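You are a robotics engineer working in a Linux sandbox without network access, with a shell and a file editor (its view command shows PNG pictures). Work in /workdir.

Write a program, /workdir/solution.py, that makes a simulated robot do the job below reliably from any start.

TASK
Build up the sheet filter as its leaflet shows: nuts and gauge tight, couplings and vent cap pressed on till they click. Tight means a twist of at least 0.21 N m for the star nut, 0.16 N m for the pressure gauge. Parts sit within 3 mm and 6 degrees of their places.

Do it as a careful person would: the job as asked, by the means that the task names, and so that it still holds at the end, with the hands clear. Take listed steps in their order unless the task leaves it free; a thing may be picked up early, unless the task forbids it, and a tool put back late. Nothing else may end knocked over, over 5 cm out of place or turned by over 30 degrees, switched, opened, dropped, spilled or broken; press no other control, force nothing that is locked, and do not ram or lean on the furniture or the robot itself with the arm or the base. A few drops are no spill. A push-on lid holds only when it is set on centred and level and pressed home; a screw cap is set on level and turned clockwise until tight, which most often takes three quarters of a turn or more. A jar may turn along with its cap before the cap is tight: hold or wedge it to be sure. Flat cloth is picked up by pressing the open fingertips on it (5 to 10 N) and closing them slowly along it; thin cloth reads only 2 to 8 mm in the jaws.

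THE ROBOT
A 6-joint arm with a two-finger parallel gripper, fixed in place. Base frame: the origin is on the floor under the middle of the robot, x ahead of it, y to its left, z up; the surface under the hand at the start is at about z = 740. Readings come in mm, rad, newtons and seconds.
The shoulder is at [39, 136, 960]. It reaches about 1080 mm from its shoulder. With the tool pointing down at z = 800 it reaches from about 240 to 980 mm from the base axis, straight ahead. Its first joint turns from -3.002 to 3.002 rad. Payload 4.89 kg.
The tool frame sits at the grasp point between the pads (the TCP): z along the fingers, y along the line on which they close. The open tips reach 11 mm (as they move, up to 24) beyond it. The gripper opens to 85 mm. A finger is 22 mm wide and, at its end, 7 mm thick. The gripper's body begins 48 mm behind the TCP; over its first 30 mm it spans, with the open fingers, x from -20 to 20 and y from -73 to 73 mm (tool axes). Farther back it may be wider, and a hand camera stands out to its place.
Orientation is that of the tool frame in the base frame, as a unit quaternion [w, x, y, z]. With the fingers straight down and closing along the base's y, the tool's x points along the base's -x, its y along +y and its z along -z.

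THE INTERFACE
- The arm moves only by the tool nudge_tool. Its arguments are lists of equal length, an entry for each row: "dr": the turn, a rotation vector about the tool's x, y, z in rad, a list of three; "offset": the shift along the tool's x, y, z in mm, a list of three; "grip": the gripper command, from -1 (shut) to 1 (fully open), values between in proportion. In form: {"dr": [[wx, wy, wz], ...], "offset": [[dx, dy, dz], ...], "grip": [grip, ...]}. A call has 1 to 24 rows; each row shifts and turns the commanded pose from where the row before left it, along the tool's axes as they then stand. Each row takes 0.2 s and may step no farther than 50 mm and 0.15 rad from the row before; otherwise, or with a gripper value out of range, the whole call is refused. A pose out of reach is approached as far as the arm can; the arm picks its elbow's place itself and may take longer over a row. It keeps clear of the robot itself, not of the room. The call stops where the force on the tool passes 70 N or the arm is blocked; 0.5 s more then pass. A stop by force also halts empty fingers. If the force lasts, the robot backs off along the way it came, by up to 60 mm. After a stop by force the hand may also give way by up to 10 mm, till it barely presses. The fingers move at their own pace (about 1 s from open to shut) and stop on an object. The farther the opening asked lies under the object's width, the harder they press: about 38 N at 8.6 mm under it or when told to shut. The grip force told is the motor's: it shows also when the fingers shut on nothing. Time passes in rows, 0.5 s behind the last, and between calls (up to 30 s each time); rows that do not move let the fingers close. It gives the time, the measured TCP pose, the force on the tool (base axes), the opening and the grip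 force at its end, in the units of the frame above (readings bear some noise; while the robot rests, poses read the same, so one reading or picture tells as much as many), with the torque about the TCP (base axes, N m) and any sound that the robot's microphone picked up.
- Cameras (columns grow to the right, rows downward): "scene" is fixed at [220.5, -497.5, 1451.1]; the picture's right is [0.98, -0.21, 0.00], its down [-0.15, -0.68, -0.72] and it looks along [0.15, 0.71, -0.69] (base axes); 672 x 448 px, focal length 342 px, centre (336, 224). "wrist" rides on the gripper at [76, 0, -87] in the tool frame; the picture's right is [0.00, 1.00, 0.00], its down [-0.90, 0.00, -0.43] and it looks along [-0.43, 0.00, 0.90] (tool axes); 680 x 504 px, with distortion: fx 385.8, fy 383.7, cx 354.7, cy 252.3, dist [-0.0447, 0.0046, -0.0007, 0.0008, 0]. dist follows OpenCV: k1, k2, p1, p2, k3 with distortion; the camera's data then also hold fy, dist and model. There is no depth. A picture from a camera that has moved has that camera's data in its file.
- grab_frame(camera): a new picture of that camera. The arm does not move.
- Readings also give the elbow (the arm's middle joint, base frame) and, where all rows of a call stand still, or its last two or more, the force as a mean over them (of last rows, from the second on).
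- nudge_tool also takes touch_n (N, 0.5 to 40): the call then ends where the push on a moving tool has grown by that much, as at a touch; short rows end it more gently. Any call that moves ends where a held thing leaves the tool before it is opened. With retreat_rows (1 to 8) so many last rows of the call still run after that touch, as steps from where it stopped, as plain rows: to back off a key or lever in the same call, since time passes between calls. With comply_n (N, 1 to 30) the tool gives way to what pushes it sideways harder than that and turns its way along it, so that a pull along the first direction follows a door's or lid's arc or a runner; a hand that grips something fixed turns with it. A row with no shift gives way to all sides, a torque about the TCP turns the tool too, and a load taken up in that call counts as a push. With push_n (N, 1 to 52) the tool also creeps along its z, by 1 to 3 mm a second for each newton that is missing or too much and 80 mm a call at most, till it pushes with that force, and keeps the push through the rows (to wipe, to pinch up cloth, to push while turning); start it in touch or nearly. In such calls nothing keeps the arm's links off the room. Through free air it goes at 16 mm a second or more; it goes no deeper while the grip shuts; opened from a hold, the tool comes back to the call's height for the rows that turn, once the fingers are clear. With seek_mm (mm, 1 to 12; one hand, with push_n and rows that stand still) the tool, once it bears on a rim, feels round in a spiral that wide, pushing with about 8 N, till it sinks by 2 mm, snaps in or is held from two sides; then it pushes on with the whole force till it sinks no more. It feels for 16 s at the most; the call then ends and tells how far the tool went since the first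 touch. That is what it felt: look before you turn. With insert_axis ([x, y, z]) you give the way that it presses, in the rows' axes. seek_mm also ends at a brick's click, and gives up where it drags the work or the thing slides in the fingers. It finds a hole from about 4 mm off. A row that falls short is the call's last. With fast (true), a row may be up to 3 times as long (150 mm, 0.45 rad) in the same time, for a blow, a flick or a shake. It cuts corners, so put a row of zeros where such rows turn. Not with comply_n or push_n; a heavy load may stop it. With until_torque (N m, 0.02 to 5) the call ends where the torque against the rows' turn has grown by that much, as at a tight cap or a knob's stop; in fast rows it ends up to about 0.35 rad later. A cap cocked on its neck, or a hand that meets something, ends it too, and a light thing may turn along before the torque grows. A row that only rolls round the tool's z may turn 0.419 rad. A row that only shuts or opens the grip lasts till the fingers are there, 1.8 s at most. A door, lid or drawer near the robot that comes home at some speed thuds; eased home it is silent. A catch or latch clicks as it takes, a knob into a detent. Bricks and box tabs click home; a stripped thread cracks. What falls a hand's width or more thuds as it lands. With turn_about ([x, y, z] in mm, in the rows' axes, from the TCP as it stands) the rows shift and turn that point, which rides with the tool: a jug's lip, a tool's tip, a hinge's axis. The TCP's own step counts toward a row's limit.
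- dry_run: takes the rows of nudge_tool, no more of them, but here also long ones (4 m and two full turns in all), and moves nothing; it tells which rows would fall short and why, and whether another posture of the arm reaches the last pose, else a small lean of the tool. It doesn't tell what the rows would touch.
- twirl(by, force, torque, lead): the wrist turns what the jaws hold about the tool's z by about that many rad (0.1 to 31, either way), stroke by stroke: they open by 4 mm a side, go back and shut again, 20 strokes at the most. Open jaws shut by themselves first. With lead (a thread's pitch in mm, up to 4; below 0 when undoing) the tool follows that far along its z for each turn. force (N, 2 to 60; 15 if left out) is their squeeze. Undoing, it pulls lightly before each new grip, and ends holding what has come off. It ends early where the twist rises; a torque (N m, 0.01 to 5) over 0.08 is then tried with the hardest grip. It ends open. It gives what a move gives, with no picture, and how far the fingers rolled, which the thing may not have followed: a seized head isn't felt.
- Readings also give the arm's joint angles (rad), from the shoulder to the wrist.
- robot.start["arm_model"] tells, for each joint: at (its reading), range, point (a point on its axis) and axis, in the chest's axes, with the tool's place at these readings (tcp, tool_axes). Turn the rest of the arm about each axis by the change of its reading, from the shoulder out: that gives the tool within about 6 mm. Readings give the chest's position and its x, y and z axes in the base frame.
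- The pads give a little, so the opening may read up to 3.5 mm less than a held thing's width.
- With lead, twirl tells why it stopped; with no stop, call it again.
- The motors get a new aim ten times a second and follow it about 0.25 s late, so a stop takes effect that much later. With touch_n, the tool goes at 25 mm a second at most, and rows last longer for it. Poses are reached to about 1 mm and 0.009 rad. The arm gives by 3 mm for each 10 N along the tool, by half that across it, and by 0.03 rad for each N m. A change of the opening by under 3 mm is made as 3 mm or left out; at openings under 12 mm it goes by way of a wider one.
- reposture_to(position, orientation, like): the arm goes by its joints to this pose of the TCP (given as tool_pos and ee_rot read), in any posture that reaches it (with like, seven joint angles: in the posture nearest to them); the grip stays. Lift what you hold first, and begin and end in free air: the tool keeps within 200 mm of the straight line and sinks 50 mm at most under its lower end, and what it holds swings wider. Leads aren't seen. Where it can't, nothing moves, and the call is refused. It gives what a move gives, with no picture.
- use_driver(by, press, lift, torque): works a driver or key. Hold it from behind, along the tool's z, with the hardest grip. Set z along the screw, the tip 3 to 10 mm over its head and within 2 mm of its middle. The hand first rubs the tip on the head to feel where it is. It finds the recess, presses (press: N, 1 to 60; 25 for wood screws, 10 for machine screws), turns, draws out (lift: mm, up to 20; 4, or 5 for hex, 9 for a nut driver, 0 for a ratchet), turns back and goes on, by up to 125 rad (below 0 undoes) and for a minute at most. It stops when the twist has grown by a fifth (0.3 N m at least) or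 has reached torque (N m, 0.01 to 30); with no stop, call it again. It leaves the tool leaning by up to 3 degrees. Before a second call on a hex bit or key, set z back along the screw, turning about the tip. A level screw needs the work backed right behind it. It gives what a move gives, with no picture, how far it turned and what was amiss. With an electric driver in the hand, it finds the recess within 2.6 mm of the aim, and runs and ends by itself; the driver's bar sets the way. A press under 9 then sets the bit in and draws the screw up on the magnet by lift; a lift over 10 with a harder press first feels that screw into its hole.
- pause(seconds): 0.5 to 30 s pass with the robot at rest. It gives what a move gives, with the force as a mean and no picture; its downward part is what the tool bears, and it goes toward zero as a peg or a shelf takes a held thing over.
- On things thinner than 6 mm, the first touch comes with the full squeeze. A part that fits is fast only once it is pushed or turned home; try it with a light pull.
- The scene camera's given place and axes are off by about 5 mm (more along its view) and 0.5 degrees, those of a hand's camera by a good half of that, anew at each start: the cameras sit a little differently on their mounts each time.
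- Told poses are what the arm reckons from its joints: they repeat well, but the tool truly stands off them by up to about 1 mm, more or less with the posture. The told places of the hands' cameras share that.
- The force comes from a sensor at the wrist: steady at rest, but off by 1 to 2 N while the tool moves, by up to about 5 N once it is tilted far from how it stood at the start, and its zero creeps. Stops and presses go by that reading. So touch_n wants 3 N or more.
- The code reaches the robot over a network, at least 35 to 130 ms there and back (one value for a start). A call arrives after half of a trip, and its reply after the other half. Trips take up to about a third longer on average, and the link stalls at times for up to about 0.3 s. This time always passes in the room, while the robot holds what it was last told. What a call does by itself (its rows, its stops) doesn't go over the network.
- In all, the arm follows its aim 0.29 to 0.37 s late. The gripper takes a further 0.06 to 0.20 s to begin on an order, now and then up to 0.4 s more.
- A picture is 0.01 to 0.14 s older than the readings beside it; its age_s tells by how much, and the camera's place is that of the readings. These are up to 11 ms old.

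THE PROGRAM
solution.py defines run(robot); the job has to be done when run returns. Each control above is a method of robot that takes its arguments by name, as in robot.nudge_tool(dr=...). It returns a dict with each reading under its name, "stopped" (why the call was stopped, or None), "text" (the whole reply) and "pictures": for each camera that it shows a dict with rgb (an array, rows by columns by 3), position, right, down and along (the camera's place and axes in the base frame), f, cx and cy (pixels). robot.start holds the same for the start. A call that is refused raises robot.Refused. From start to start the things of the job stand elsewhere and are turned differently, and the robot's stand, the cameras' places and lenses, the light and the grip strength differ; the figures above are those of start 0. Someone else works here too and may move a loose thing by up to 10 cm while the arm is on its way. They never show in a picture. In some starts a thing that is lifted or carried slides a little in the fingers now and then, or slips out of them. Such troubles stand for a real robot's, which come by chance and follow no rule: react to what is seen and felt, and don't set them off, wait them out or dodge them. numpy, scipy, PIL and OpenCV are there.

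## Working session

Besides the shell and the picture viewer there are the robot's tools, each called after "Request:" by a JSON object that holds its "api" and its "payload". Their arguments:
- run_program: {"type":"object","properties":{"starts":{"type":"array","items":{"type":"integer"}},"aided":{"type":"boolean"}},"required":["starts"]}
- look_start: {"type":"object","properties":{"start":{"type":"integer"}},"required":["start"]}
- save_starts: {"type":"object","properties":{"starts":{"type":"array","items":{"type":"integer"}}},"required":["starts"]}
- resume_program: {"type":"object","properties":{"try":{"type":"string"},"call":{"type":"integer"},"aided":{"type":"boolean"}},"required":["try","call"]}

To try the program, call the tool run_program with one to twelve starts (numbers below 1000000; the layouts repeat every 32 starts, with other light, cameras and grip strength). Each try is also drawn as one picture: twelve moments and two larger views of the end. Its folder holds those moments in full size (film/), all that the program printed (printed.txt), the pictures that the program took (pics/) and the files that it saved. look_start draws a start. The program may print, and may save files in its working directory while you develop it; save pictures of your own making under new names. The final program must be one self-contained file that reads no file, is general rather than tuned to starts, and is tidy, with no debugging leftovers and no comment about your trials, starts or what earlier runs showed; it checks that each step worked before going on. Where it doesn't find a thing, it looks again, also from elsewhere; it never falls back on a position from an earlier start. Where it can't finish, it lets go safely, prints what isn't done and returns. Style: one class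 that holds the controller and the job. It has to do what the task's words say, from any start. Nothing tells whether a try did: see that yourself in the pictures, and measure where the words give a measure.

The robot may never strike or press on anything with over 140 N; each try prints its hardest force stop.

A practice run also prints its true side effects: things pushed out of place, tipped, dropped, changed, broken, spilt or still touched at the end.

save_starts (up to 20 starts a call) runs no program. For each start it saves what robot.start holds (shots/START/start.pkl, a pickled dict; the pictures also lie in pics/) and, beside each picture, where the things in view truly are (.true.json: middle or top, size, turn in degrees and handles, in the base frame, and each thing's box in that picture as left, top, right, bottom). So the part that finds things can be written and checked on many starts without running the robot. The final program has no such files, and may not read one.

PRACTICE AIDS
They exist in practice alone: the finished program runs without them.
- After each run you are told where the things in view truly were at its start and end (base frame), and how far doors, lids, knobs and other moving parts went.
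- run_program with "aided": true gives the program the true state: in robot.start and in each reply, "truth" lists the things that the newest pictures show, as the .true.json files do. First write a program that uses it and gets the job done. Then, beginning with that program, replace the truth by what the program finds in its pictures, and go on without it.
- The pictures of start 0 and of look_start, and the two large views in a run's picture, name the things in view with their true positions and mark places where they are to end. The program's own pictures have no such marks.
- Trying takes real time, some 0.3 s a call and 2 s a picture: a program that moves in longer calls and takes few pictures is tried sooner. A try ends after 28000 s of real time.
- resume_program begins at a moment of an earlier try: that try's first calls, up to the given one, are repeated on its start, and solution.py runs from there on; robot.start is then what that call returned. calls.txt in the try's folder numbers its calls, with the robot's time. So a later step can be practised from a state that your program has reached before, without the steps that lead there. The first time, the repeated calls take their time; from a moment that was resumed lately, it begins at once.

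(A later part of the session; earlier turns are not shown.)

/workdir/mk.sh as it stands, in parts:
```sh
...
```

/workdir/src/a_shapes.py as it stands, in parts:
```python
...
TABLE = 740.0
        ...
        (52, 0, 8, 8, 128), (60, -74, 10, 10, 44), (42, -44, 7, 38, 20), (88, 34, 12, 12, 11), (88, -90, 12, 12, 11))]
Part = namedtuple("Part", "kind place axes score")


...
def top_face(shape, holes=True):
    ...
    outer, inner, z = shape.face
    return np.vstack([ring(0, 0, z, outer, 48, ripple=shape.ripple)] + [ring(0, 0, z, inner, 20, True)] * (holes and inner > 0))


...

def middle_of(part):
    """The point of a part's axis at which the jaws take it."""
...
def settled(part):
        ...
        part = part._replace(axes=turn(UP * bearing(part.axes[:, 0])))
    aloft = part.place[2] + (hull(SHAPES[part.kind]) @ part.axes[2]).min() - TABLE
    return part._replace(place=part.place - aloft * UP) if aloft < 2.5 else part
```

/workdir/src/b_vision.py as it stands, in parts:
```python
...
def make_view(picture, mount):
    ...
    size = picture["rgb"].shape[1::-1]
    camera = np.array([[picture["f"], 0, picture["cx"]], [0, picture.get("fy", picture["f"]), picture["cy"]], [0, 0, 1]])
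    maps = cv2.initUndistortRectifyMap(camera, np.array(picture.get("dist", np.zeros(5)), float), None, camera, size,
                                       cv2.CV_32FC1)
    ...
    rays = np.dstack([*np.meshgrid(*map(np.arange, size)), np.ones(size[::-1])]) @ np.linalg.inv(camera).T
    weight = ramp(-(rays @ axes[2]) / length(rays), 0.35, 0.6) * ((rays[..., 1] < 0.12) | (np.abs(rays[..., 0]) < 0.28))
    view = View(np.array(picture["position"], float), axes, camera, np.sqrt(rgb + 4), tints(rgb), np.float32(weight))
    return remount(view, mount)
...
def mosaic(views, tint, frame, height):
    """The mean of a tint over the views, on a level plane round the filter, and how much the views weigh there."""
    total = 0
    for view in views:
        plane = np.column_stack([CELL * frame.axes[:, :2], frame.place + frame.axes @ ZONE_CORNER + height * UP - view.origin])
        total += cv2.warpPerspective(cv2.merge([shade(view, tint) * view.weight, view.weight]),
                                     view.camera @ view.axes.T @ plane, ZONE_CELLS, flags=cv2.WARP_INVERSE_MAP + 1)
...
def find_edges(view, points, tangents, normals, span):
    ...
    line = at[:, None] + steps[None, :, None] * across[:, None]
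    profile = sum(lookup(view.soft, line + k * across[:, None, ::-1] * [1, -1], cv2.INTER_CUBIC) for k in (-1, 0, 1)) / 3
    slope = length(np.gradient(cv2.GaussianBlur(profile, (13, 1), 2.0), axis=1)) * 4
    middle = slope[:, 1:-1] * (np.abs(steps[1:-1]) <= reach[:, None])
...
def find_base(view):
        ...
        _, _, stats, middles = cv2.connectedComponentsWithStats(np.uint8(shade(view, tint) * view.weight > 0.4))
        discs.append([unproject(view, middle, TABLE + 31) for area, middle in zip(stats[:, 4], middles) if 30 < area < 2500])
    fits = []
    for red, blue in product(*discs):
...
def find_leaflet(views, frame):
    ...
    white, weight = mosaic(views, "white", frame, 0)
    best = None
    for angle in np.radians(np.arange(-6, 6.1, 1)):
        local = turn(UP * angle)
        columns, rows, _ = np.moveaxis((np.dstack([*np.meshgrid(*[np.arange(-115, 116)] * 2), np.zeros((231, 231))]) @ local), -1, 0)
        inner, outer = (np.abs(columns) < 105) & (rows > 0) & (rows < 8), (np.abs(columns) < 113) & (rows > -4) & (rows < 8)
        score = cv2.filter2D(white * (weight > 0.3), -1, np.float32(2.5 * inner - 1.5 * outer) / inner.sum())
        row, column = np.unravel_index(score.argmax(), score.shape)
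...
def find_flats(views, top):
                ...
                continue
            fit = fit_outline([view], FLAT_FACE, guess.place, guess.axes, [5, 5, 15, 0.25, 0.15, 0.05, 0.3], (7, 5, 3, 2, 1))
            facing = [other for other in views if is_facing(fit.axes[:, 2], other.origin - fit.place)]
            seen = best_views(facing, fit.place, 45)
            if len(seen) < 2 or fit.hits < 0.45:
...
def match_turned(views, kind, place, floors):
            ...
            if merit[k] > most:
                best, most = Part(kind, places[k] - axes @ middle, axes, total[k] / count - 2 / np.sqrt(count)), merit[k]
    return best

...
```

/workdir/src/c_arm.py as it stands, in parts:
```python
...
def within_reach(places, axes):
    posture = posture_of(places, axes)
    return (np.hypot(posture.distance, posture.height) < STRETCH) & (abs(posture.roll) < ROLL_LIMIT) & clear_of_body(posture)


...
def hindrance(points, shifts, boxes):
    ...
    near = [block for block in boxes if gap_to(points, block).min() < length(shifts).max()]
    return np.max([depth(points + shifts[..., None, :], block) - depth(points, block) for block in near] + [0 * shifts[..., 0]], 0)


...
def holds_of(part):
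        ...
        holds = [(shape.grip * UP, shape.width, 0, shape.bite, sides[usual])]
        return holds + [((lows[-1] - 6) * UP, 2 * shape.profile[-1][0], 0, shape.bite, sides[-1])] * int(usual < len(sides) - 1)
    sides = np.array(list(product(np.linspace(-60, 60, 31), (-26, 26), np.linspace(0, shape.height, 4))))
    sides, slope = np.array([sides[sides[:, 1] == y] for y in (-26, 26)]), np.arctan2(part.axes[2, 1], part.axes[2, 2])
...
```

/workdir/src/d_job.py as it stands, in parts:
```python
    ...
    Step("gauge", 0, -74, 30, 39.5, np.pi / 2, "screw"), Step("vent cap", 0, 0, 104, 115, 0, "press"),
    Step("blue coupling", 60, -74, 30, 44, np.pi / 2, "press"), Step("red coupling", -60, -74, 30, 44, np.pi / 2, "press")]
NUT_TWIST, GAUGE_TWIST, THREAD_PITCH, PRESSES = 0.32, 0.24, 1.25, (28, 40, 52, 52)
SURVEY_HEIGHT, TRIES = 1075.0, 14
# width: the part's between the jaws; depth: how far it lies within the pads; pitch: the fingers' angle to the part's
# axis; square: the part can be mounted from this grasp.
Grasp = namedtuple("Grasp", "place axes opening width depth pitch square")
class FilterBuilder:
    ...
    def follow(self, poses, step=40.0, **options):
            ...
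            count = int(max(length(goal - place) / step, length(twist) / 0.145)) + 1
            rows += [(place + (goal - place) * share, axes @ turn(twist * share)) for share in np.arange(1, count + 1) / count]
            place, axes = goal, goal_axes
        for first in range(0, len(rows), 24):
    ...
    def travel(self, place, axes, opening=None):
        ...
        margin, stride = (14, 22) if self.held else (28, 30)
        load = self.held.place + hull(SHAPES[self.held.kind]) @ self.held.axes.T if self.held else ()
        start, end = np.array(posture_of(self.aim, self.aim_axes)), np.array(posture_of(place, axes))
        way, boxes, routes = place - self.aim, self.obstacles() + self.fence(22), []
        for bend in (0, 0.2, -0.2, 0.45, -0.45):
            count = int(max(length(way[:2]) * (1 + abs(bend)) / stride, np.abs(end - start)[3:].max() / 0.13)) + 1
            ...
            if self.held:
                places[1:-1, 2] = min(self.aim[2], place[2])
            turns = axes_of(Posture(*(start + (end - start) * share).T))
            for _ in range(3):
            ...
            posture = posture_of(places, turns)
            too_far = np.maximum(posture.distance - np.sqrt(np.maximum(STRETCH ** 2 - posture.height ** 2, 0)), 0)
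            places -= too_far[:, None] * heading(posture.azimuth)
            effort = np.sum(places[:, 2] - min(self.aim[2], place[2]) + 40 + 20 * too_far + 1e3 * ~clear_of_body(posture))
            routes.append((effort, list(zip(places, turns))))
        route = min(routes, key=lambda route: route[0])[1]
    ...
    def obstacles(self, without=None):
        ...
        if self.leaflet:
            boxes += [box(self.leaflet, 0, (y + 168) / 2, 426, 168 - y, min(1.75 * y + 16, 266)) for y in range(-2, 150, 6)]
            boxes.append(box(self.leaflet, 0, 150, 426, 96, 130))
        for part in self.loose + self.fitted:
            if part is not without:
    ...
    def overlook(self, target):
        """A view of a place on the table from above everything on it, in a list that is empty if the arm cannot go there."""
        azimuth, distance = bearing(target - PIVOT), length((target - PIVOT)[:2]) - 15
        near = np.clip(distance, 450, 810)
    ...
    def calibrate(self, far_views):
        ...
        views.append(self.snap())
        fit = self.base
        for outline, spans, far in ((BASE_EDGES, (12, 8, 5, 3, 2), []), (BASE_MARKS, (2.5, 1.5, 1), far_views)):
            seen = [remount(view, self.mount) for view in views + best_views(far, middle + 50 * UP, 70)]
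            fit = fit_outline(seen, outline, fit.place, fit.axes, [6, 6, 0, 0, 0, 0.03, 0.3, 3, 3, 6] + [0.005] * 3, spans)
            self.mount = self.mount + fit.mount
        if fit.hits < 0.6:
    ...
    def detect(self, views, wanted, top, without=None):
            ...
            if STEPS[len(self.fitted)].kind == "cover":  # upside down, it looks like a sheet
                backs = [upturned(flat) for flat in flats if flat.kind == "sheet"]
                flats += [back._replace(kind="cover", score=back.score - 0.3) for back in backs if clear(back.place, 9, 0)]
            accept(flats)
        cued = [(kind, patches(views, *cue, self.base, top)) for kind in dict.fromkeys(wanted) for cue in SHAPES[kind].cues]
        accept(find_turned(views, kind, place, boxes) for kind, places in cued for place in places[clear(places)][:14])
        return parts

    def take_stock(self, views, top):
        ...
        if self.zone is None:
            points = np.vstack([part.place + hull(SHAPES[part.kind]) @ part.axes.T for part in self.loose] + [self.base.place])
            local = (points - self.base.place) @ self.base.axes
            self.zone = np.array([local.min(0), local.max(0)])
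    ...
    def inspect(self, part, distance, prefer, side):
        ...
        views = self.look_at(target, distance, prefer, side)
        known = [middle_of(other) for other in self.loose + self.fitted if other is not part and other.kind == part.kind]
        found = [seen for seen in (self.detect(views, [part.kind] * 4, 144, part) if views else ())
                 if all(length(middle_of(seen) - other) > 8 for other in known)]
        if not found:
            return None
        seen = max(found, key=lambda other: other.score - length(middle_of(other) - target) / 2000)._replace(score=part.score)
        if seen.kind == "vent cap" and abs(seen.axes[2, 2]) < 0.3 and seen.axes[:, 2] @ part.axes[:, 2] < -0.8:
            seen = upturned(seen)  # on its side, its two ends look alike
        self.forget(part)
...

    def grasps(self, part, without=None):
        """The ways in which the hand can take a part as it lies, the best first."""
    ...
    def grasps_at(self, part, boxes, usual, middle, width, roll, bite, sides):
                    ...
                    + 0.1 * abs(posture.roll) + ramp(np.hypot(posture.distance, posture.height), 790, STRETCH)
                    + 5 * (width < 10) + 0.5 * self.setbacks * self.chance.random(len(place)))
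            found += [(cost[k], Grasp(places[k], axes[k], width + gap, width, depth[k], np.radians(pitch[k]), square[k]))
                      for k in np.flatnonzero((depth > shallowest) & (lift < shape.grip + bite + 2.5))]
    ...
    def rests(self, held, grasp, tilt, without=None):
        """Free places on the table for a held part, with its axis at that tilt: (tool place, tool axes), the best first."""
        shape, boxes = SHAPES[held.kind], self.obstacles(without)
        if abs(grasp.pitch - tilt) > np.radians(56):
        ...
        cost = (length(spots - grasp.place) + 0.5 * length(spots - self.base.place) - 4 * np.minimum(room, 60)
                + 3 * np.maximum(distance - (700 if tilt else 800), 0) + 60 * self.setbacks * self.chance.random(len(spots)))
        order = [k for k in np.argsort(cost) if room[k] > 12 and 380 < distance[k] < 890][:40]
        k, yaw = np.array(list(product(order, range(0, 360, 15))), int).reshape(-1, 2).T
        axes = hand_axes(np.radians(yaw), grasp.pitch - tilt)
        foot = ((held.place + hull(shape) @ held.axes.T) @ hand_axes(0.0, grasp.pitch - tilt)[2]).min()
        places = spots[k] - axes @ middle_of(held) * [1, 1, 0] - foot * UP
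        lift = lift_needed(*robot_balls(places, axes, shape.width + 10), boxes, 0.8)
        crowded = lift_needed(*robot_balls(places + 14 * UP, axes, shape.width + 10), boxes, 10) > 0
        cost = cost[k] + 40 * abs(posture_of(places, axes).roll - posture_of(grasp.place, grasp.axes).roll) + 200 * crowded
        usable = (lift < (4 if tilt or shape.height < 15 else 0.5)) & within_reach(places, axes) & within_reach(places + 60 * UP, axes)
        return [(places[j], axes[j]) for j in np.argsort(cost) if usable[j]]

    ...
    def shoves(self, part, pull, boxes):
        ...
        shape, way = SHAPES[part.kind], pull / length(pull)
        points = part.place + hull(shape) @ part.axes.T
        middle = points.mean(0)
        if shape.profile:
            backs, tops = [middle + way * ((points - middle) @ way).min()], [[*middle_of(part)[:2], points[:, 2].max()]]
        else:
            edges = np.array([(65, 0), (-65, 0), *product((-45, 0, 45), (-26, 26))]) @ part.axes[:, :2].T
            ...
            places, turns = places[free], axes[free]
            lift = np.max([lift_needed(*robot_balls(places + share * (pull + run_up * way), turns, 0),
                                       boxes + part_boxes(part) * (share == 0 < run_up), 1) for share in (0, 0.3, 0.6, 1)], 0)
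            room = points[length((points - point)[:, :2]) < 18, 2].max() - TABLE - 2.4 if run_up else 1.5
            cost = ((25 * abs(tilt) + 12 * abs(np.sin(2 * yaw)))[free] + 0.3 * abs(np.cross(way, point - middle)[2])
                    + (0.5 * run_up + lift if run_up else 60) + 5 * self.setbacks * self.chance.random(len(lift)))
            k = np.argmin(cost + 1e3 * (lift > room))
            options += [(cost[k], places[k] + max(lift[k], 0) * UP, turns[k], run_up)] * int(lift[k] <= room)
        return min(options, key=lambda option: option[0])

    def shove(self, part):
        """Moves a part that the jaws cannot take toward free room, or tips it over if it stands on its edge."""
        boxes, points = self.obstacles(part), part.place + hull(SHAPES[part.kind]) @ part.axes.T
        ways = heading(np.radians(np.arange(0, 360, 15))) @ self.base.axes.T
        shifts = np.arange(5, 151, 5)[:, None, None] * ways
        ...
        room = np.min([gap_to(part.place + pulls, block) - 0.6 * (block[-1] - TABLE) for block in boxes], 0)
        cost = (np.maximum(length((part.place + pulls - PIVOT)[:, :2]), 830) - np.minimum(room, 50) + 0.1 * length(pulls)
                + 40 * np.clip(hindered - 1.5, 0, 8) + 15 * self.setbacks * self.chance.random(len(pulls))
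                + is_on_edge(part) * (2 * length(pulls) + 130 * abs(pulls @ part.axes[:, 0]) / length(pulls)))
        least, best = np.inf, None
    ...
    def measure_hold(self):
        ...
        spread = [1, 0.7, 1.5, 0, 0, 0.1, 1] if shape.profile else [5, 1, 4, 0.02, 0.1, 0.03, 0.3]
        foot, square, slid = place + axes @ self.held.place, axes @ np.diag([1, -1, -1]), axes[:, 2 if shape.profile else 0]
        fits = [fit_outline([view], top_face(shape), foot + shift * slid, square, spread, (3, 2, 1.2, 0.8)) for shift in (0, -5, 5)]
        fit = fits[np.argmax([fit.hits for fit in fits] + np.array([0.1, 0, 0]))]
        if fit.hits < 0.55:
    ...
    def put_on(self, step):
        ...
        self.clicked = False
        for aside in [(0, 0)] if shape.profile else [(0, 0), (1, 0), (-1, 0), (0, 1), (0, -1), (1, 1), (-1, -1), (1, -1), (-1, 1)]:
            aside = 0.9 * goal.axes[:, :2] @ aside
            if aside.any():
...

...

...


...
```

```bash
cd /workdir && cp -r src src_bak_033 && ls runs | tr '\n' ' ' && cat > dev/t.py <<'EOF'
from dev.ed import *
sub(A, '''    return np.vstack([ring(0, 0, z, outer, 48, ripple=shape.ripple)] + [ring(0, 0, z, inner, 20, True)] * (holes and inner > 0))
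''', '''    edge = ring(0, 0, z, outer, 48, ripple=shape.ripple)
    return np.vstack([edge, ring(0, 0, z, inner, 20, hole=True)]) if holes and inner > 0 else edge
''')
sub(V, '''    camera = np.array([[picture["f"], 0, picture["cx"]], [0, picture.get("fy", picture["f"]), picture["cy"]], [0, 0, 1]])
''', '''    fx, fy = picture["f"], picture.get("fy", picture["f"])
    camera = np.array([[fx, 0, picture["cx"]], [0, fy, picture["cy"]], [0, 0, 1]])
''')
sub(V, '''    weight = ramp(-(rays @ axes[2]) / length(rays), 0.35, 0.6) * ((rays[..., 1] < 0.12) | (np.abs(rays[..., 0]) < 0.28))
''', '''    off_fingers = (rays[..., 1] < 0.12) | (np.abs(rays[..., 0]) < 0.28)
    weight = ramp(-(rays @ axes[2]) / length(rays), 0.35, 0.6) * off_fingers
''') if False else None
sub(V, '''    total = 0
    for view in views:
        plane = np.column_stack([CELL * frame.axes[:, :2], frame.place + frame.axes @ ZONE_CORNER + height * UP - view.origin])
''', '''    total, corner = 0, frame.place + frame.axes @ ZONE_CORNER + height * UP
    for view in views:
        plane = np.column_stack([CELL * frame.axes[:, :2], corner - view.origin])
''')
sub(V, '''    profile = sum(lookup(view.soft, line + k * across[:, None, ::-1] * [1, -1], cv2.INTER_CUBIC) for k in (-1, 0, 1)) / 3
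''', '''    beside = across[:, None, ::-1] * [1, -1]
    profile = sum(lookup(view.soft, line + k * beside, cv2.INTER_CUBIC) for k in (-1, 0, 1)) / 3
''')
sub(V, '''        discs.append([unproject(view, middle, TABLE + 31) for area, middle in zip(stats[:, 4], middles) if 30 < area < 2500])
''', '''        areas = stats[:, cv2.CC_STAT_AREA]
        discs.append([unproject(view, middle, TABLE + 31) for middle in middles[(areas > 30) & (areas < 2500)]])
''')
sub(V, '''    best = None
    for angle in np.radians(np.arange(-6, 6.1, 1)):
        local = turn(UP * angle)
        columns, rows, _ = np.moveaxis((np.dstack([*np.meshgrid(*[np.arange(-115, 116)] * 2), np.zeros((231, 231))]) @ local), -1, 0)
        inner, outer = (np.abs(columns) < 105) & (rows > 0) & (rows < 8), (np.abs(columns) < 113) & (rows > -4) & (rows < 8)
''', '''    best, cells = None, np.dstack([*np.meshgrid(*[np.arange(-115, 116)] * 2), np.zeros((231, 231))])
    for angle in np.radians(np.arange(-6, 6.1, 1)):
        local = turn(UP * angle)
        columns, rows, _ = np.moveaxis(cells @ local, -1, 0)
        inner = (np.abs(columns) < 105) & (rows > 0) & (rows < 8)
        outer = (np.abs(columns) < 113) & (rows > -4) & (rows < 8)
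''')
sub(V, '''            fit = fit_outline([view], FLAT_FACE, guess.place, guess.axes, [5, 5, 15, 0.25, 0.15, 0.05, 0.3], (7, 5, 3, 2, 1))
''', '''            fit = fit_outline([view], FLAT_FACE, guess.place, guess.axes, [5, 5, 15, 0.25, 0.15, 0.05, 0.3],
                              (7, 5, 3, 2, 1))
''')
sub(V, '''                best, most = Part(kind, places[k] - axes @ middle, axes, total[k] / count - 2 / np.sqrt(count)), merit[k]
''', '''                most = merit[k]
                best = Part(kind, places[k] - axes @ middle, axes, total[k] / count - 2 / np.sqrt(count))
''')
sub(C, '''    return (np.hypot(posture.distance, posture.height) < STRETCH) & (abs(posture.roll) < ROLL_LIMIT) & clear_of_body(posture)
''', '''    near = np.hypot(posture.distance, posture.height) < STRETCH
    return near & (abs(posture.roll) < ROLL_LIMIT) & clear_of_body(posture)
''')
sub(C, '''    return np.max([depth(points + shifts[..., None, :], block) - depth(points, block) for block in near] + [0 * shifts[..., 0]], 0)
''', '''    deeper = [depth(points + shifts[..., None, :], block) - depth(points, block) for block in near]
    return np.max(deeper + [np.zeros(shifts.shape[:-1])], 0)
''')
sub(C, '''        return holds + [((lows[-1] - 6) * UP, 2 * shape.profile[-1][0], 0, shape.bite, sides[-1])] * int(usual < len(sides) - 1)
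''', '''        if usual < len(sides) - 1:
            holds.append(((lows[-1] - 6) * UP, 2 * shape.profile[-1][0], 0, shape.bite, sides[-1]))
        return holds
''')
sub(J, '''    Step("blue coupling", 60, -74, 30, 44, np.pi / 2, "press"), Step("red coupling", -60, -74, 30, 44, np.pi / 2, "press")]
''', '''    Step("blue coupling", 60, -74, 30, 44, np.pi / 2, "press"),
    Step("red coupling", -60, -74, 30, 44, np.pi / 2, "press")]
''')
sub(J, '''            rows += [(place + (goal - place) * share, axes @ turn(twist * share)) for share in np.arange(1, count + 1) / count]
''', '''            shares = np.arange(1, count + 1) / count
            rows += [(place + (goal - place) * share, axes @ turn(twist * share)) for share in shares]
''')
sub(J, '''            too_far = np.maximum(posture.distance - np.sqrt(np.maximum(STRETCH ** 2 - posture.height ** 2, 0)), 0)
            places -= too_far[:, None] * heading(posture.azimuth)
            effort = np.sum(places[:, 2] - min(self.aim[2], place[2]) + 40 + 20 * too_far + 1e3 * ~clear_of_body(posture))
''', '''            too_far = np.maximum(posture.distance - np.sqrt(np.maximum(STRETCH ** 2 - posture.height ** 2, 0)), 0)
            places -= too_far[:, None] * heading(posture.azimuth)
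            effort = np.sum(places[:, 2] - low + 40 + 20 * too_far + 1e3 * ~clear_of_body(posture))
''')
sub(J, '''                places[1:-1, 2] = min(self.aim[2], place[2])
''', '''                places[1:-1, 2] = low
''')
sub(J, '''        way, boxes, routes = place - self.aim, self.obstacles() + self.fence(22), []
''', '''        way, low = place - self.aim, min(self.aim[2], place[2])
        boxes, routes = self.obstacles() + self.fence(22), []
''')
sub(J, '''            boxes += [box(self.leaflet, 0, (y + 168) / 2, 426, 168 - y, min(1.75 * y + 16, 266)) for y in range(-2, 150, 6)]
            boxes.append(box(self.leaflet, 0, 150, 426, 96, 130))
''', '''            boxes += [box(self.leaflet, *size) for size in LEAFLET_BLOCKS]
''')
sub(A, '''Part = namedtuple("Part", "kind place axes score")
''', '''# The leaflet's frame has its origin in the middle of its front edge, from which it leans back along y.
LEAFLET_BLOCKS = [(0, (y + 168) / 2, 426, 168 - y, min(1.75 * y + 16, 266)) for y in range(-2, 150, 6)] + [
    (0, 150, 426, 96, 130)]
Part = namedtuple("Part", "kind place axes score")
''')
sub(J, '''        """A view of a place on the table from above everything on it, in a list that is empty if the arm cannot go there."""
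''', '''        """A view of a place from above everything on the table, in a list that is empty if the arm cannot go there."""
''')
sub(J, '''            fit = fit_outline(seen, outline, fit.place, fit.axes, [6, 6, 0, 0, 0, 0.03, 0.3, 3, 3, 6] + [0.005] * 3, spans)
''', '''            fit = fit_outline(seen, outline, fit.place, fit.axes, spread, spans)
''')
sub(J, '''        fit = self.base
        for outline''', '''        fit, spread = self.base, [6, 6, 0, 0, 0, 0.03, 0.3, 3, 3, 6, 0.005, 0.005, 0.005]
        for outline''')
sub(J, '''                backs = [upturned(flat) for flat in flats if flat.kind == "sheet"]
                flats += [back._replace(kind="cover", score=back.score - 0.3) for back in backs if clear(back.place, 9, 0)]
''', '''                flats += [upturned(flat)._replace(kind="cover", score=flat.score - 0.3)
                          for flat in flats if flat.kind == "sheet" and clear(upturned(flat).place, 9, 0)]
''')
sub(J, '''        cued = [(kind, patches(views, *cue, self.base, top)) for kind in dict.fromkeys(wanted) for cue in SHAPES[kind].cues]
        accept(find_turned(views, kind, place, boxes) for kind, places in cued for place in places[clear(places)][:14])
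''', '''        cued = [(kind, patches(views, *cue, self.base, top))
                for kind in dict.fromkeys(wanted) for cue in SHAPES[kind].cues]
        accept(find_turned(views, kind, place, boxes) for kind, places in cued for place in places[clear(places)][:14])
''')
sub(J, '''            points = np.vstack([part.place + hull(SHAPES[part.kind]) @ part.axes.T for part in self.loose] + [self.base.place])
''', '''            points = np.vstack([self.base.place, *map(points_of, self.loose)])
''')
sub(A, '''def middle_of(part):''', '''def points_of(part):
    """Points that span the part where it is."""
    return part.place + hull(SHAPES[part.kind]) @ part.axes.T


def middle_of(part):''')
sub(A, '''    aloft = part.place[2] + (hull(SHAPES[part.kind]) @ part.axes[2]).min() - TABLE
''', '''    aloft = points_of(part)[:, 2].min() - TABLE
''')
sub(J, '''        load = self.held.place + hull(SHAPES[self.held.kind]) @ self.held.axes.T if self.held else ()
''', '''        load = points_of(self.held) if self.held else ()
''')
sub(J, '''        foot = ((held.place + hull(shape) @ held.axes.T) @ hand_axes(0.0, grasp.pitch - tilt)[2]).min()
''', '''        foot = (points_of(held) @ hand_axes(0.0, grasp.pitch - tilt)[2]).min()
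''')
sub(J, '''        points = part.place + hull(shape) @ part.axes.T
        middle = points.mean(0)
''', '''        points = points_of(part)
        middle = points.mean(0)
''')
sub(J, '''        boxes, points = self.obstacles(part), part.place + hull(SHAPES[part.kind]) @ part.axes.T
''', '''        boxes, points = self.obstacles(part), points_of(part)
''')
sub(J, '''        known = [middle_of(other) for other in self.loose + self.fitted if other is not part and other.kind == part.kind]
''', '''        known = [middle_of(other) for other in self.loose + self.fitted
                 if other is not part and other.kind == part.kind]
''')
sub(J, '''        seen = max(found, key=lambda other: other.score - length(middle_of(other) - target) / 2000)._replace(score=part.score)
''', '''        seen = max(found, key=lambda other: other.score - length(middle_of(other) - target) / 2000)
        seen = seen._replace(score=part.score)
''')
sub(J, '''        """Free places on the table for a held part, with its axis at that tilt: (tool place, tool axes), the best first."""
''', '''        """Tool poses that set a held part on a free place of the table, with its axis at that tilt, the best first."""
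''')
sub(J, '''                + 3 * np.maximum(distance - (700 if tilt else 800), 0) + 60 * self.setbacks * self.chance.random(len(spots)))
''', '''                + 3 * np.maximum(distance - (700 if tilt else 800), 0) + 60 * self.whims(len(spots)))
''')
sub(J, '''                    + 5 * (width < 10) + 0.5 * self.setbacks * self.chance.random(len(place)))
''', '''                    + 5 * (width < 10) + 0.5 * self.whims(len(place)))
''')
sub(J, '''5 * self.setbacks * self.chance.random(len(lift)))''', '''5 * self.whims(len(lift)))''')
sub(J, '''15 * self.setbacks * self.chance.random(len(pulls))''', '''15 * self.whims(len(pulls))''')
sub(J, '''    def grasps(self, part, without=None):''', '''    def whims(self, count):
        """Costs that grow with each setback, so that a way that failed is not chosen again and again."""
        return self.setbacks * self.chance.random(count)

    def grasps(self, part, without=None):''')
sub(J, '''        cost = cost[k] + 40 * abs(posture_of(places, axes).roll - posture_of(grasp.place, grasp.axes).roll) + 200 * crowded
        usable = (lift < (4 if tilt or shape.height < 15 else 0.5)) & within_reach(places, axes) & within_reach(places + 60 * UP, axes)
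''', '''        roll = posture_of(places, axes).roll - posture_of(grasp.place, grasp.axes).roll
        cost = cost[k] + 40 * abs(roll) + 200 * crowded
        usable = lift < (4 if tilt or shape.height < 15 else 0.5)
        usable &= within_reach(places, axes) & within_reach(places + 60 * UP, axes)
''')
sub(J, '''            backs, tops = [middle + way * ((points - middle) @ way).min()], [[*middle_of(part)[:2], points[:, 2].max()]]
''', '''            backs = [middle + way * ((points - middle) @ way).min()]
            tops = [[*middle_of(part)[:2], points[:, 2].max()]]
''')
sub(J, '''            lift = np.max([lift_needed(*robot_balls(places + share * (pull + run_up * way), turns, 0),
                                       boxes + part_boxes(part) * (share == 0 < run_up), 1) for share in (0, 0.3, 0.6, 1)], 0)
''', '''            balls = [robot_balls(places + share * (pull + run_up * way), turns, 0) for share in (0, 0.3, 0.6, 1)]
            lift = np.max([lift_needed(*stage, boxes, 1) for stage in balls], 0)
            if run_up:
                lift = np.maximum(lift, lift_needed(*balls[0], part_boxes(part), 1))
''')
sub(J, '''            options += [(cost[k], places[k] + max(lift[k], 0) * UP, turns[k], run_up)] * int(lift[k] <= room)
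''', '''            if lift[k] <= room:
                options.append((cost[k], places[k] + max(lift[k], 0) * UP, turns[k], run_up))
''')
sub(J, '''        cost = (np.maximum(length((part.place + pulls - PIVOT)[:, :2]), 830) - np.minimum(room, 50) + 0.1 * length(pulls)
                + 40 * np.clip(hindered - 1.5, 0, 8) + 15 * self.whims(len(pulls))
''', '''        cost = (np.maximum(length((part.place + pulls - PIVOT)[:, :2]), 830) - np.minimum(room, 50)
                + 0.1 * length(pulls) + 40 * np.clip(hindered - 1.5, 0, 8) + 15 * self.whims(len(pulls))
''')
sub(J, '''        foot, square, slid = place + axes @ self.held.place, axes @ np.diag([1, -1, -1]), axes[:, 2 if shape.profile else 0]
        fits = [fit_outline([view], top_face(shape), foot + shift * slid, square, spread, (3, 2, 1.2, 0.8)) for shift in (0, -5, 5)]
''', '''        foot, square = place + axes @ self.held.place, axes @ np.diag([1, -1, -1])
        slid = axes[:, 2 if shape.profile else 0]
        fits = [fit_outline([view], top_face(shape), foot + shift * slid, square, spread, (3, 2, 1.2, 0.8))
                for shift in (0, -5, 5)]
''')
sub(J, '''        for aside in [(0, 0)] if shape.profile else [(0, 0), (1, 0), (-1, 0), (0, 1), (0, -1), (1, 1), (-1, -1), (1, -1), (-1, 1)]:
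''', '''        for aside in WIGGLES[:1] if shape.profile else WIGGLES:
''')
sub(J, '''SURVEY_HEIGHT, TRIES = 1075.0, 14
''', '''SURVEY_HEIGHT, TRIES = 1075.0, 14
WIGGLES = [(0, 0), (1, 0), (-1, 0), (0, 1), (0, -1), (1, 1), (-1, -1), (1, -1), (-1, 1)]
''')
sub(J, '''        fit = fit_outline(views, top_face(shape, holes=False), goal.place, goal.axes, [1, 1, 3, 0, 0, 0.01, 0.2], (2.5, 1.5, 1))
''', '''        fit = fit_outline(views, top_face(shape, holes=False), goal.place, goal.axes, [1, 1, 3, 0, 0, 0.01, 0.2],
                          (2.5, 1.5, 1))
''')
between(J, '    def recover(self):', '    def do_step', '''    def unhand(self):
        """Opens the jaws where they are, after lowering what they hold till it bears."""
        if self.held:
            self.slide(np.array([*self.aim[:2], TABLE + 15]), step=5, touch_n=4)
            self.let_go()
        self.release(min(self.state["gripper_width"], 76))

    def recover(self):
        """Frees the hand: what it holds is set down on a free place of the table, if there is one."""
        if self.held:
            pitch = np.arctan2(self.held.axes[0, 2], -self.held.axes[2, 2])
            grasp = Grasp(self.aim, self.aim_axes, self.opening, self.opening, 0, pitch, False)
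            for tilt in (0, np.pi / 2, -np.pi / 2):
                rests = self.rests(self.held, grasp, tilt)
                if rests:
                    self.set_down(*rests[0])
                    return
        self.unhand()

''')
sub(J, '''            with suppress(*self.troubles):
                self.recover()
        self.slide(np.array([*self.aim[:2], max(self.aim[2], TABLE + 230)]))
''', '''            for free_hand in (self.recover, self.unhand):
                with suppress(*self.troubles):
                    free_hand()
        self.slide(np.array([*self.aim[:2], max(self.aim[2], TABLE + 260)]))
        self.set_jaws(85)
''')
EOF
python -m dev.t && awk 'length>120 {print FILENAME": "FNR": "length": "$0}' src/*.py
```

```text
003_start5 004_start0 005_start0 006_start0 007_start0 008_start0 009_start0 010_start0 011_start0 012_start0 013_start0 014_start0 015_start0 016_start0 017_start0 018_start0 019_start1 020_start0 020_start11 020_start16 020_start19 020_start20 020_start21 020_start22 020_start26 020_start29 020_start3 020_start4 020_start7 021_start0 022_start0 023_start0 024_start0 025_start0 025_start1 025_start11 025_start12 025_start2 025_start21 025_start29 025_start3 025_start5 025_start6 025_start7 025_start8 026_start29 026_start8 027_start7 028_start0 028_start11 028_start12 028_start2 028_start22 028_start26 028_start29 028_start3 028_start5 028_start6 028_start7 028_start8 029_start11 029_start12 029_start14 029_start20 029_start3 029_start30 029_start7 029_start8 030_start1 030_start10 030_start13 030_start15 030_start17 030_start18 030_start25 030_start4 030_start9 031_start15 032_start1 033_start46 033_start48 033_start51 033_start53 033_start55 033_start56 033_start59 033_start60 033_start63 src/d_job.py: 393: 121:             found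 += [(cost[k], Grasp(places[k], axes[k], width + gap, width, depth[k], np.radians(pitch[k]), square[k]))
```

```bash
cd /workdir && cat > dev/t.py <<'EOF'
from dev.ed import *
sub(J, '''            found += [(cost[k], Grasp(places[k], axes[k], width + gap, width, depth[k], np.radians(pitch[k]), square[k]))
                      for k in np.flatnonzero((depth > shallowest) & (lift < shape.grip + bite + 2.5))]
''', '''            for k in np.flatnonzero((depth > shallowest) & (lift < shape.grip + bite + 2.5)):
                grasp = Grasp(places[k], axes[k], width + gap, width, depth[k], np.radians(pitch[k]), square[k])
                found.append((cost[k], grasp))
''')
EOF
python -m dev.t && sh mk.sh final && python - <<'EOF'
import ast,re
src=open('/workdir/solution.py').read()
t=ast.parse(src)
names=[n.name for n in ast.walk(t) if isinstance(n,(ast.FunctionDef,ast.ClassDef))]
names+=[x.id for n in t.body if isinstance(n,ast.Assign) for tg in n.targets for x in ast.walk(tg) if isinstance(x,ast.Name)]
names+=[a.asname or a.name for n in t.body if isinstance(n,(ast.Import,ast.ImportFrom)) for a in n.names]
print([n for n in names if len(re.findall(r'\b'+n+r'\b',src))<2])
EOF
grep -v "^      #" runs/028_start29/log.txt | cut -c1-220 | sed -n '1,22p'; grep -v "^      #" runs/028_start29/log.txt | cut -c1-220 | tail -25; cat dev/pl.py
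```

```text
 1417  9899 77064 solution.py
['__init__']
  find_filter() #0-1 pic0-0 t=1 cpu=0.1 ->  <base [ 535.2 -532.5  740. ] z[  0   0 100] yaw45 s0.81>
  calibrate() #31-41 pic15-20 t=74 cpu=0.9 ->  <base [ 533.7 -534.1  740. ] z[  0   0 100] yaw45 s0.93> mount [-2.7 -2.3 -3.3 -2.6  3.7 -4.2]
  take_stock() #41-41 pic20-20 t=74 cpu=52.2 ->  <leaflet [ 351.4 -461.9  740. ] z[  0   0 100] yaw45 s0.66>
    <sheet [ 303.4 -586.4  751. ] z[  0   0 100] yaw-135 s1.00>
    <sheet [ 361.4 -644.4  751.1] z[  0   0 100] yaw45 s1.00>
    <sheet [ 419.2 -702.4  751.3] z[  0   0 100] yaw45 s1.00>
    <sheet [ 477.  -760.3  752.1] z[  0   0 100] yaw45 s0.96>
    <blue plate [ 684.4 -437.3  740. ] z[  0   0 100] yaw10 s1.00>
    <blue plate [ 768.8 -663.8  740. ] z[  0   0 100] yaw-9 s1.00>
    <red plate [ 797.9 -480.3  740. ] z[  0   0 100] yaw-125 s0.96>
    <cover [ 589.3 -295.5  740. ] z[  0   0 100] yaw-136 s1.00>
    <collar [ 741.3 -186.4  740. ] z[  0   0 100] yaw30 s0.81>
    <collar [ 559.3 -136.   740. ] z[  0   0 100] yaw30 s0.77>
    <nut [ 475.7 -421.7  740. ] z[  0   0 100] yaw70 s0.68>
    <nut [ 688.2 -297.4  740. ] z[  0   0 100] yaw60 s0.65>
    <gauge [ 158.8 -718.3  740. ] z[  0   0 100] yaw30 s0.77>
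    <vent cap [ 264.9 -784.9  740. ] z[  0   0 100] yaw30 s0.75>
    <blue coupling [ 625.5 -861.8  750.3] z[-87  50   0] yaw-120 s0.56>
    <red coupling [ 235.2 -644.2  750.3] z[-77 -64   0] yaw-50 s0.56>
  inspect(<sheet [ 303.4 -586.4  751. ] z[  0   0 100] yaw-135 s1.00> 120 M) #41-45 pic20-22 t=110 cpu=2.1 -> <sheet [ 303.2 -586.2  752.2] z[  0   0 100] yaw45 s1.00> 
  take(<sheet [ 303.2 -586.2  752.2] z[  0   0 100] yaw45 s1.00> <G [ 309.4 -580.1  771.1] z[ 45  45 -77] o65 p40 sq0>) #45-49 pic22-22 t=122 cpu=0.1 ->  w=51.9
  set_down([ 802.2 -294.2  758.9] M) #49-55 pic22-22 t=137 cpu=0.2 ->  
  drag(<blue coupling [ 623.2 -864.5  750.3] z[-77  64   0] yaw-130 s0.56>) #528-528 RAISED the blue coupling is out of the hand's reach
blue coupling: the blue coupling is out of the hand's reach
  recover() #528-530 pic90-90 t=1458 cpu=0.0 ->  
  inspect(<blue coupling [ 623.2 -864.5  750.3] z[-77  64   0] yaw-130 s0.56> 120 M) #530-534 pic90-92 t=1463 cpu=1.1 -> <blue coupling [ 623.2 -864.5  750.3] z[-77  64   0] yaw-130 s0.56> 
  drag(<blue coupling [ 623.2 -864.5  750.3] z[-77  64   0] yaw-130 s0.56>) #534-534 RAISED the blue coupling is out of the hand's reach
blue coupling: the blue coupling is out of the hand's reach
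  do_step(blue coupling) #500-534 RAISED limit t=1462.8 fitted=14
Traceback (most recent call last):
  File "solution.py", line 1275, in run
    b.build()
    ~~~~~~~^^
  File "solution.py", line 1198, in build
    self.do_step(step)
    ~~~~~~~~~~~~^^^^^^
  File "solution.py", line 1250, in g
    r = f(self, *a, **k)
  File "solution.py", line 1168, in do_step
    self.recover()
    ~~~~~~~~~~~~^^
  File "solution.py", line 1247, in g
    if self.state['clock'] > CLOCK_LIMIT or self.setbacks > SETBACK_LIMIT: raise Abort(f'limit t={self.state["clock"]} fitted={len(self.fitted)}')
                                                                           ^^^^^^^^^^^^^^^^^^^^^^^^^^^^^^^^^^^^^^^^^^^^^^^^^^^^^^^^^^^^^^^^^^^^^^^
<run_path>.Abort: limit t=1462.8 fitted=14

END clock 1462.8 calls 534 pics 92 cpu 217
from dev.lay import *
exec(open('dev/wrap.py').read().split('def traced')[0].split('class Spy')[0].replace("LOG = open('log.txt', 'w')",'LOG=sys.stdout')+'def brief'+open('dev/wrap.py').read().split('def brief')[1].split('def traced')[0])
def mk(run,s,nfit):
    c=pickle.load(open(f'runs/{run}/cal.pkl','rb'));b,parts=layout(s);b.base=Part(*c['base']);stock(b,parts);b.leaflet=Part(*c['leaflet'])
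    b.fitted=[b.goal(x) for x in STEPS[:nfit]];b.loose=[p for p in b.loose if SHAPES[p.kind].profile or p.kind=='cover'];return b
def P(kind,pl,z,yaw):
    z=np.array(z,float)/length(np.array(z,float));x=heading(np.radians(yaw));x=x-UP*(x@z)/z[2] if abs(z[2])>.3 else np.cross(z,UP);x/=length(x)
    return Part(kind,np.array(pl,float),np.column_stack([x,np.cross(z,x),z]),1)
def tryit(b,p):
    b.loose.append(p);t=time.time()
    pl=next(filter(None,(b.plan(p,m,p) for m in range(3))),None)
    print(brief(p),brief(pl),round(time.time()-t,1));t=time.time();b.robot.log=[]
    try:b.shove(p);print('   shove',brief(b.loose[-1]),[((l[0]-b.base.place)@b.base.axes).round() for l in b.robot.log[-3:]],b.robot.log[-1][1][:,2],round(time.time()-t,1))
    except RuntimeError as e:print(e)
    b.loose.pop()
if __name__=='__main__':
  b=mk('028_start12',12,6)
  for p in (P('sheet',[571.5,418.3,747.5],[21,19,96],132),P('sheet',[576.9,440.9,740],[0,0,1],135),P('sheet',[600,390,747.5],[21,19,96],132)):tryit(b,p)
  b=mk('028_start26',26,7);b.loose=[p for p in b.loose if p.kind!='cover'];tryit(b,P('cover',[1051.5,299,740],[0,0,1],139))
  b=mk('028_start29',29,14);b.loose=[];tryit(b,P('blue coupling',[623.2,-864.5,750.3],[-77,64,0],0))
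```

```bash
cd /workdir && ls shots | tr '\n' ' '; ls shots/29 shots/29/pics 2>/dev/null; ls pics | head -40
```

```text
0 1 10 11 12 13 14 15 16 17 18 19 2 20 21 22 23 24 25 26 27 28 29 3 30 31 4 5 6 7 8 9 shots/29:
pics
start.pkl

shots/29/pics:
000_scene.json
000_scene.png
000_scene.true.json
000_wrist.json
000_wrist.png
000_wrist.true.json
```

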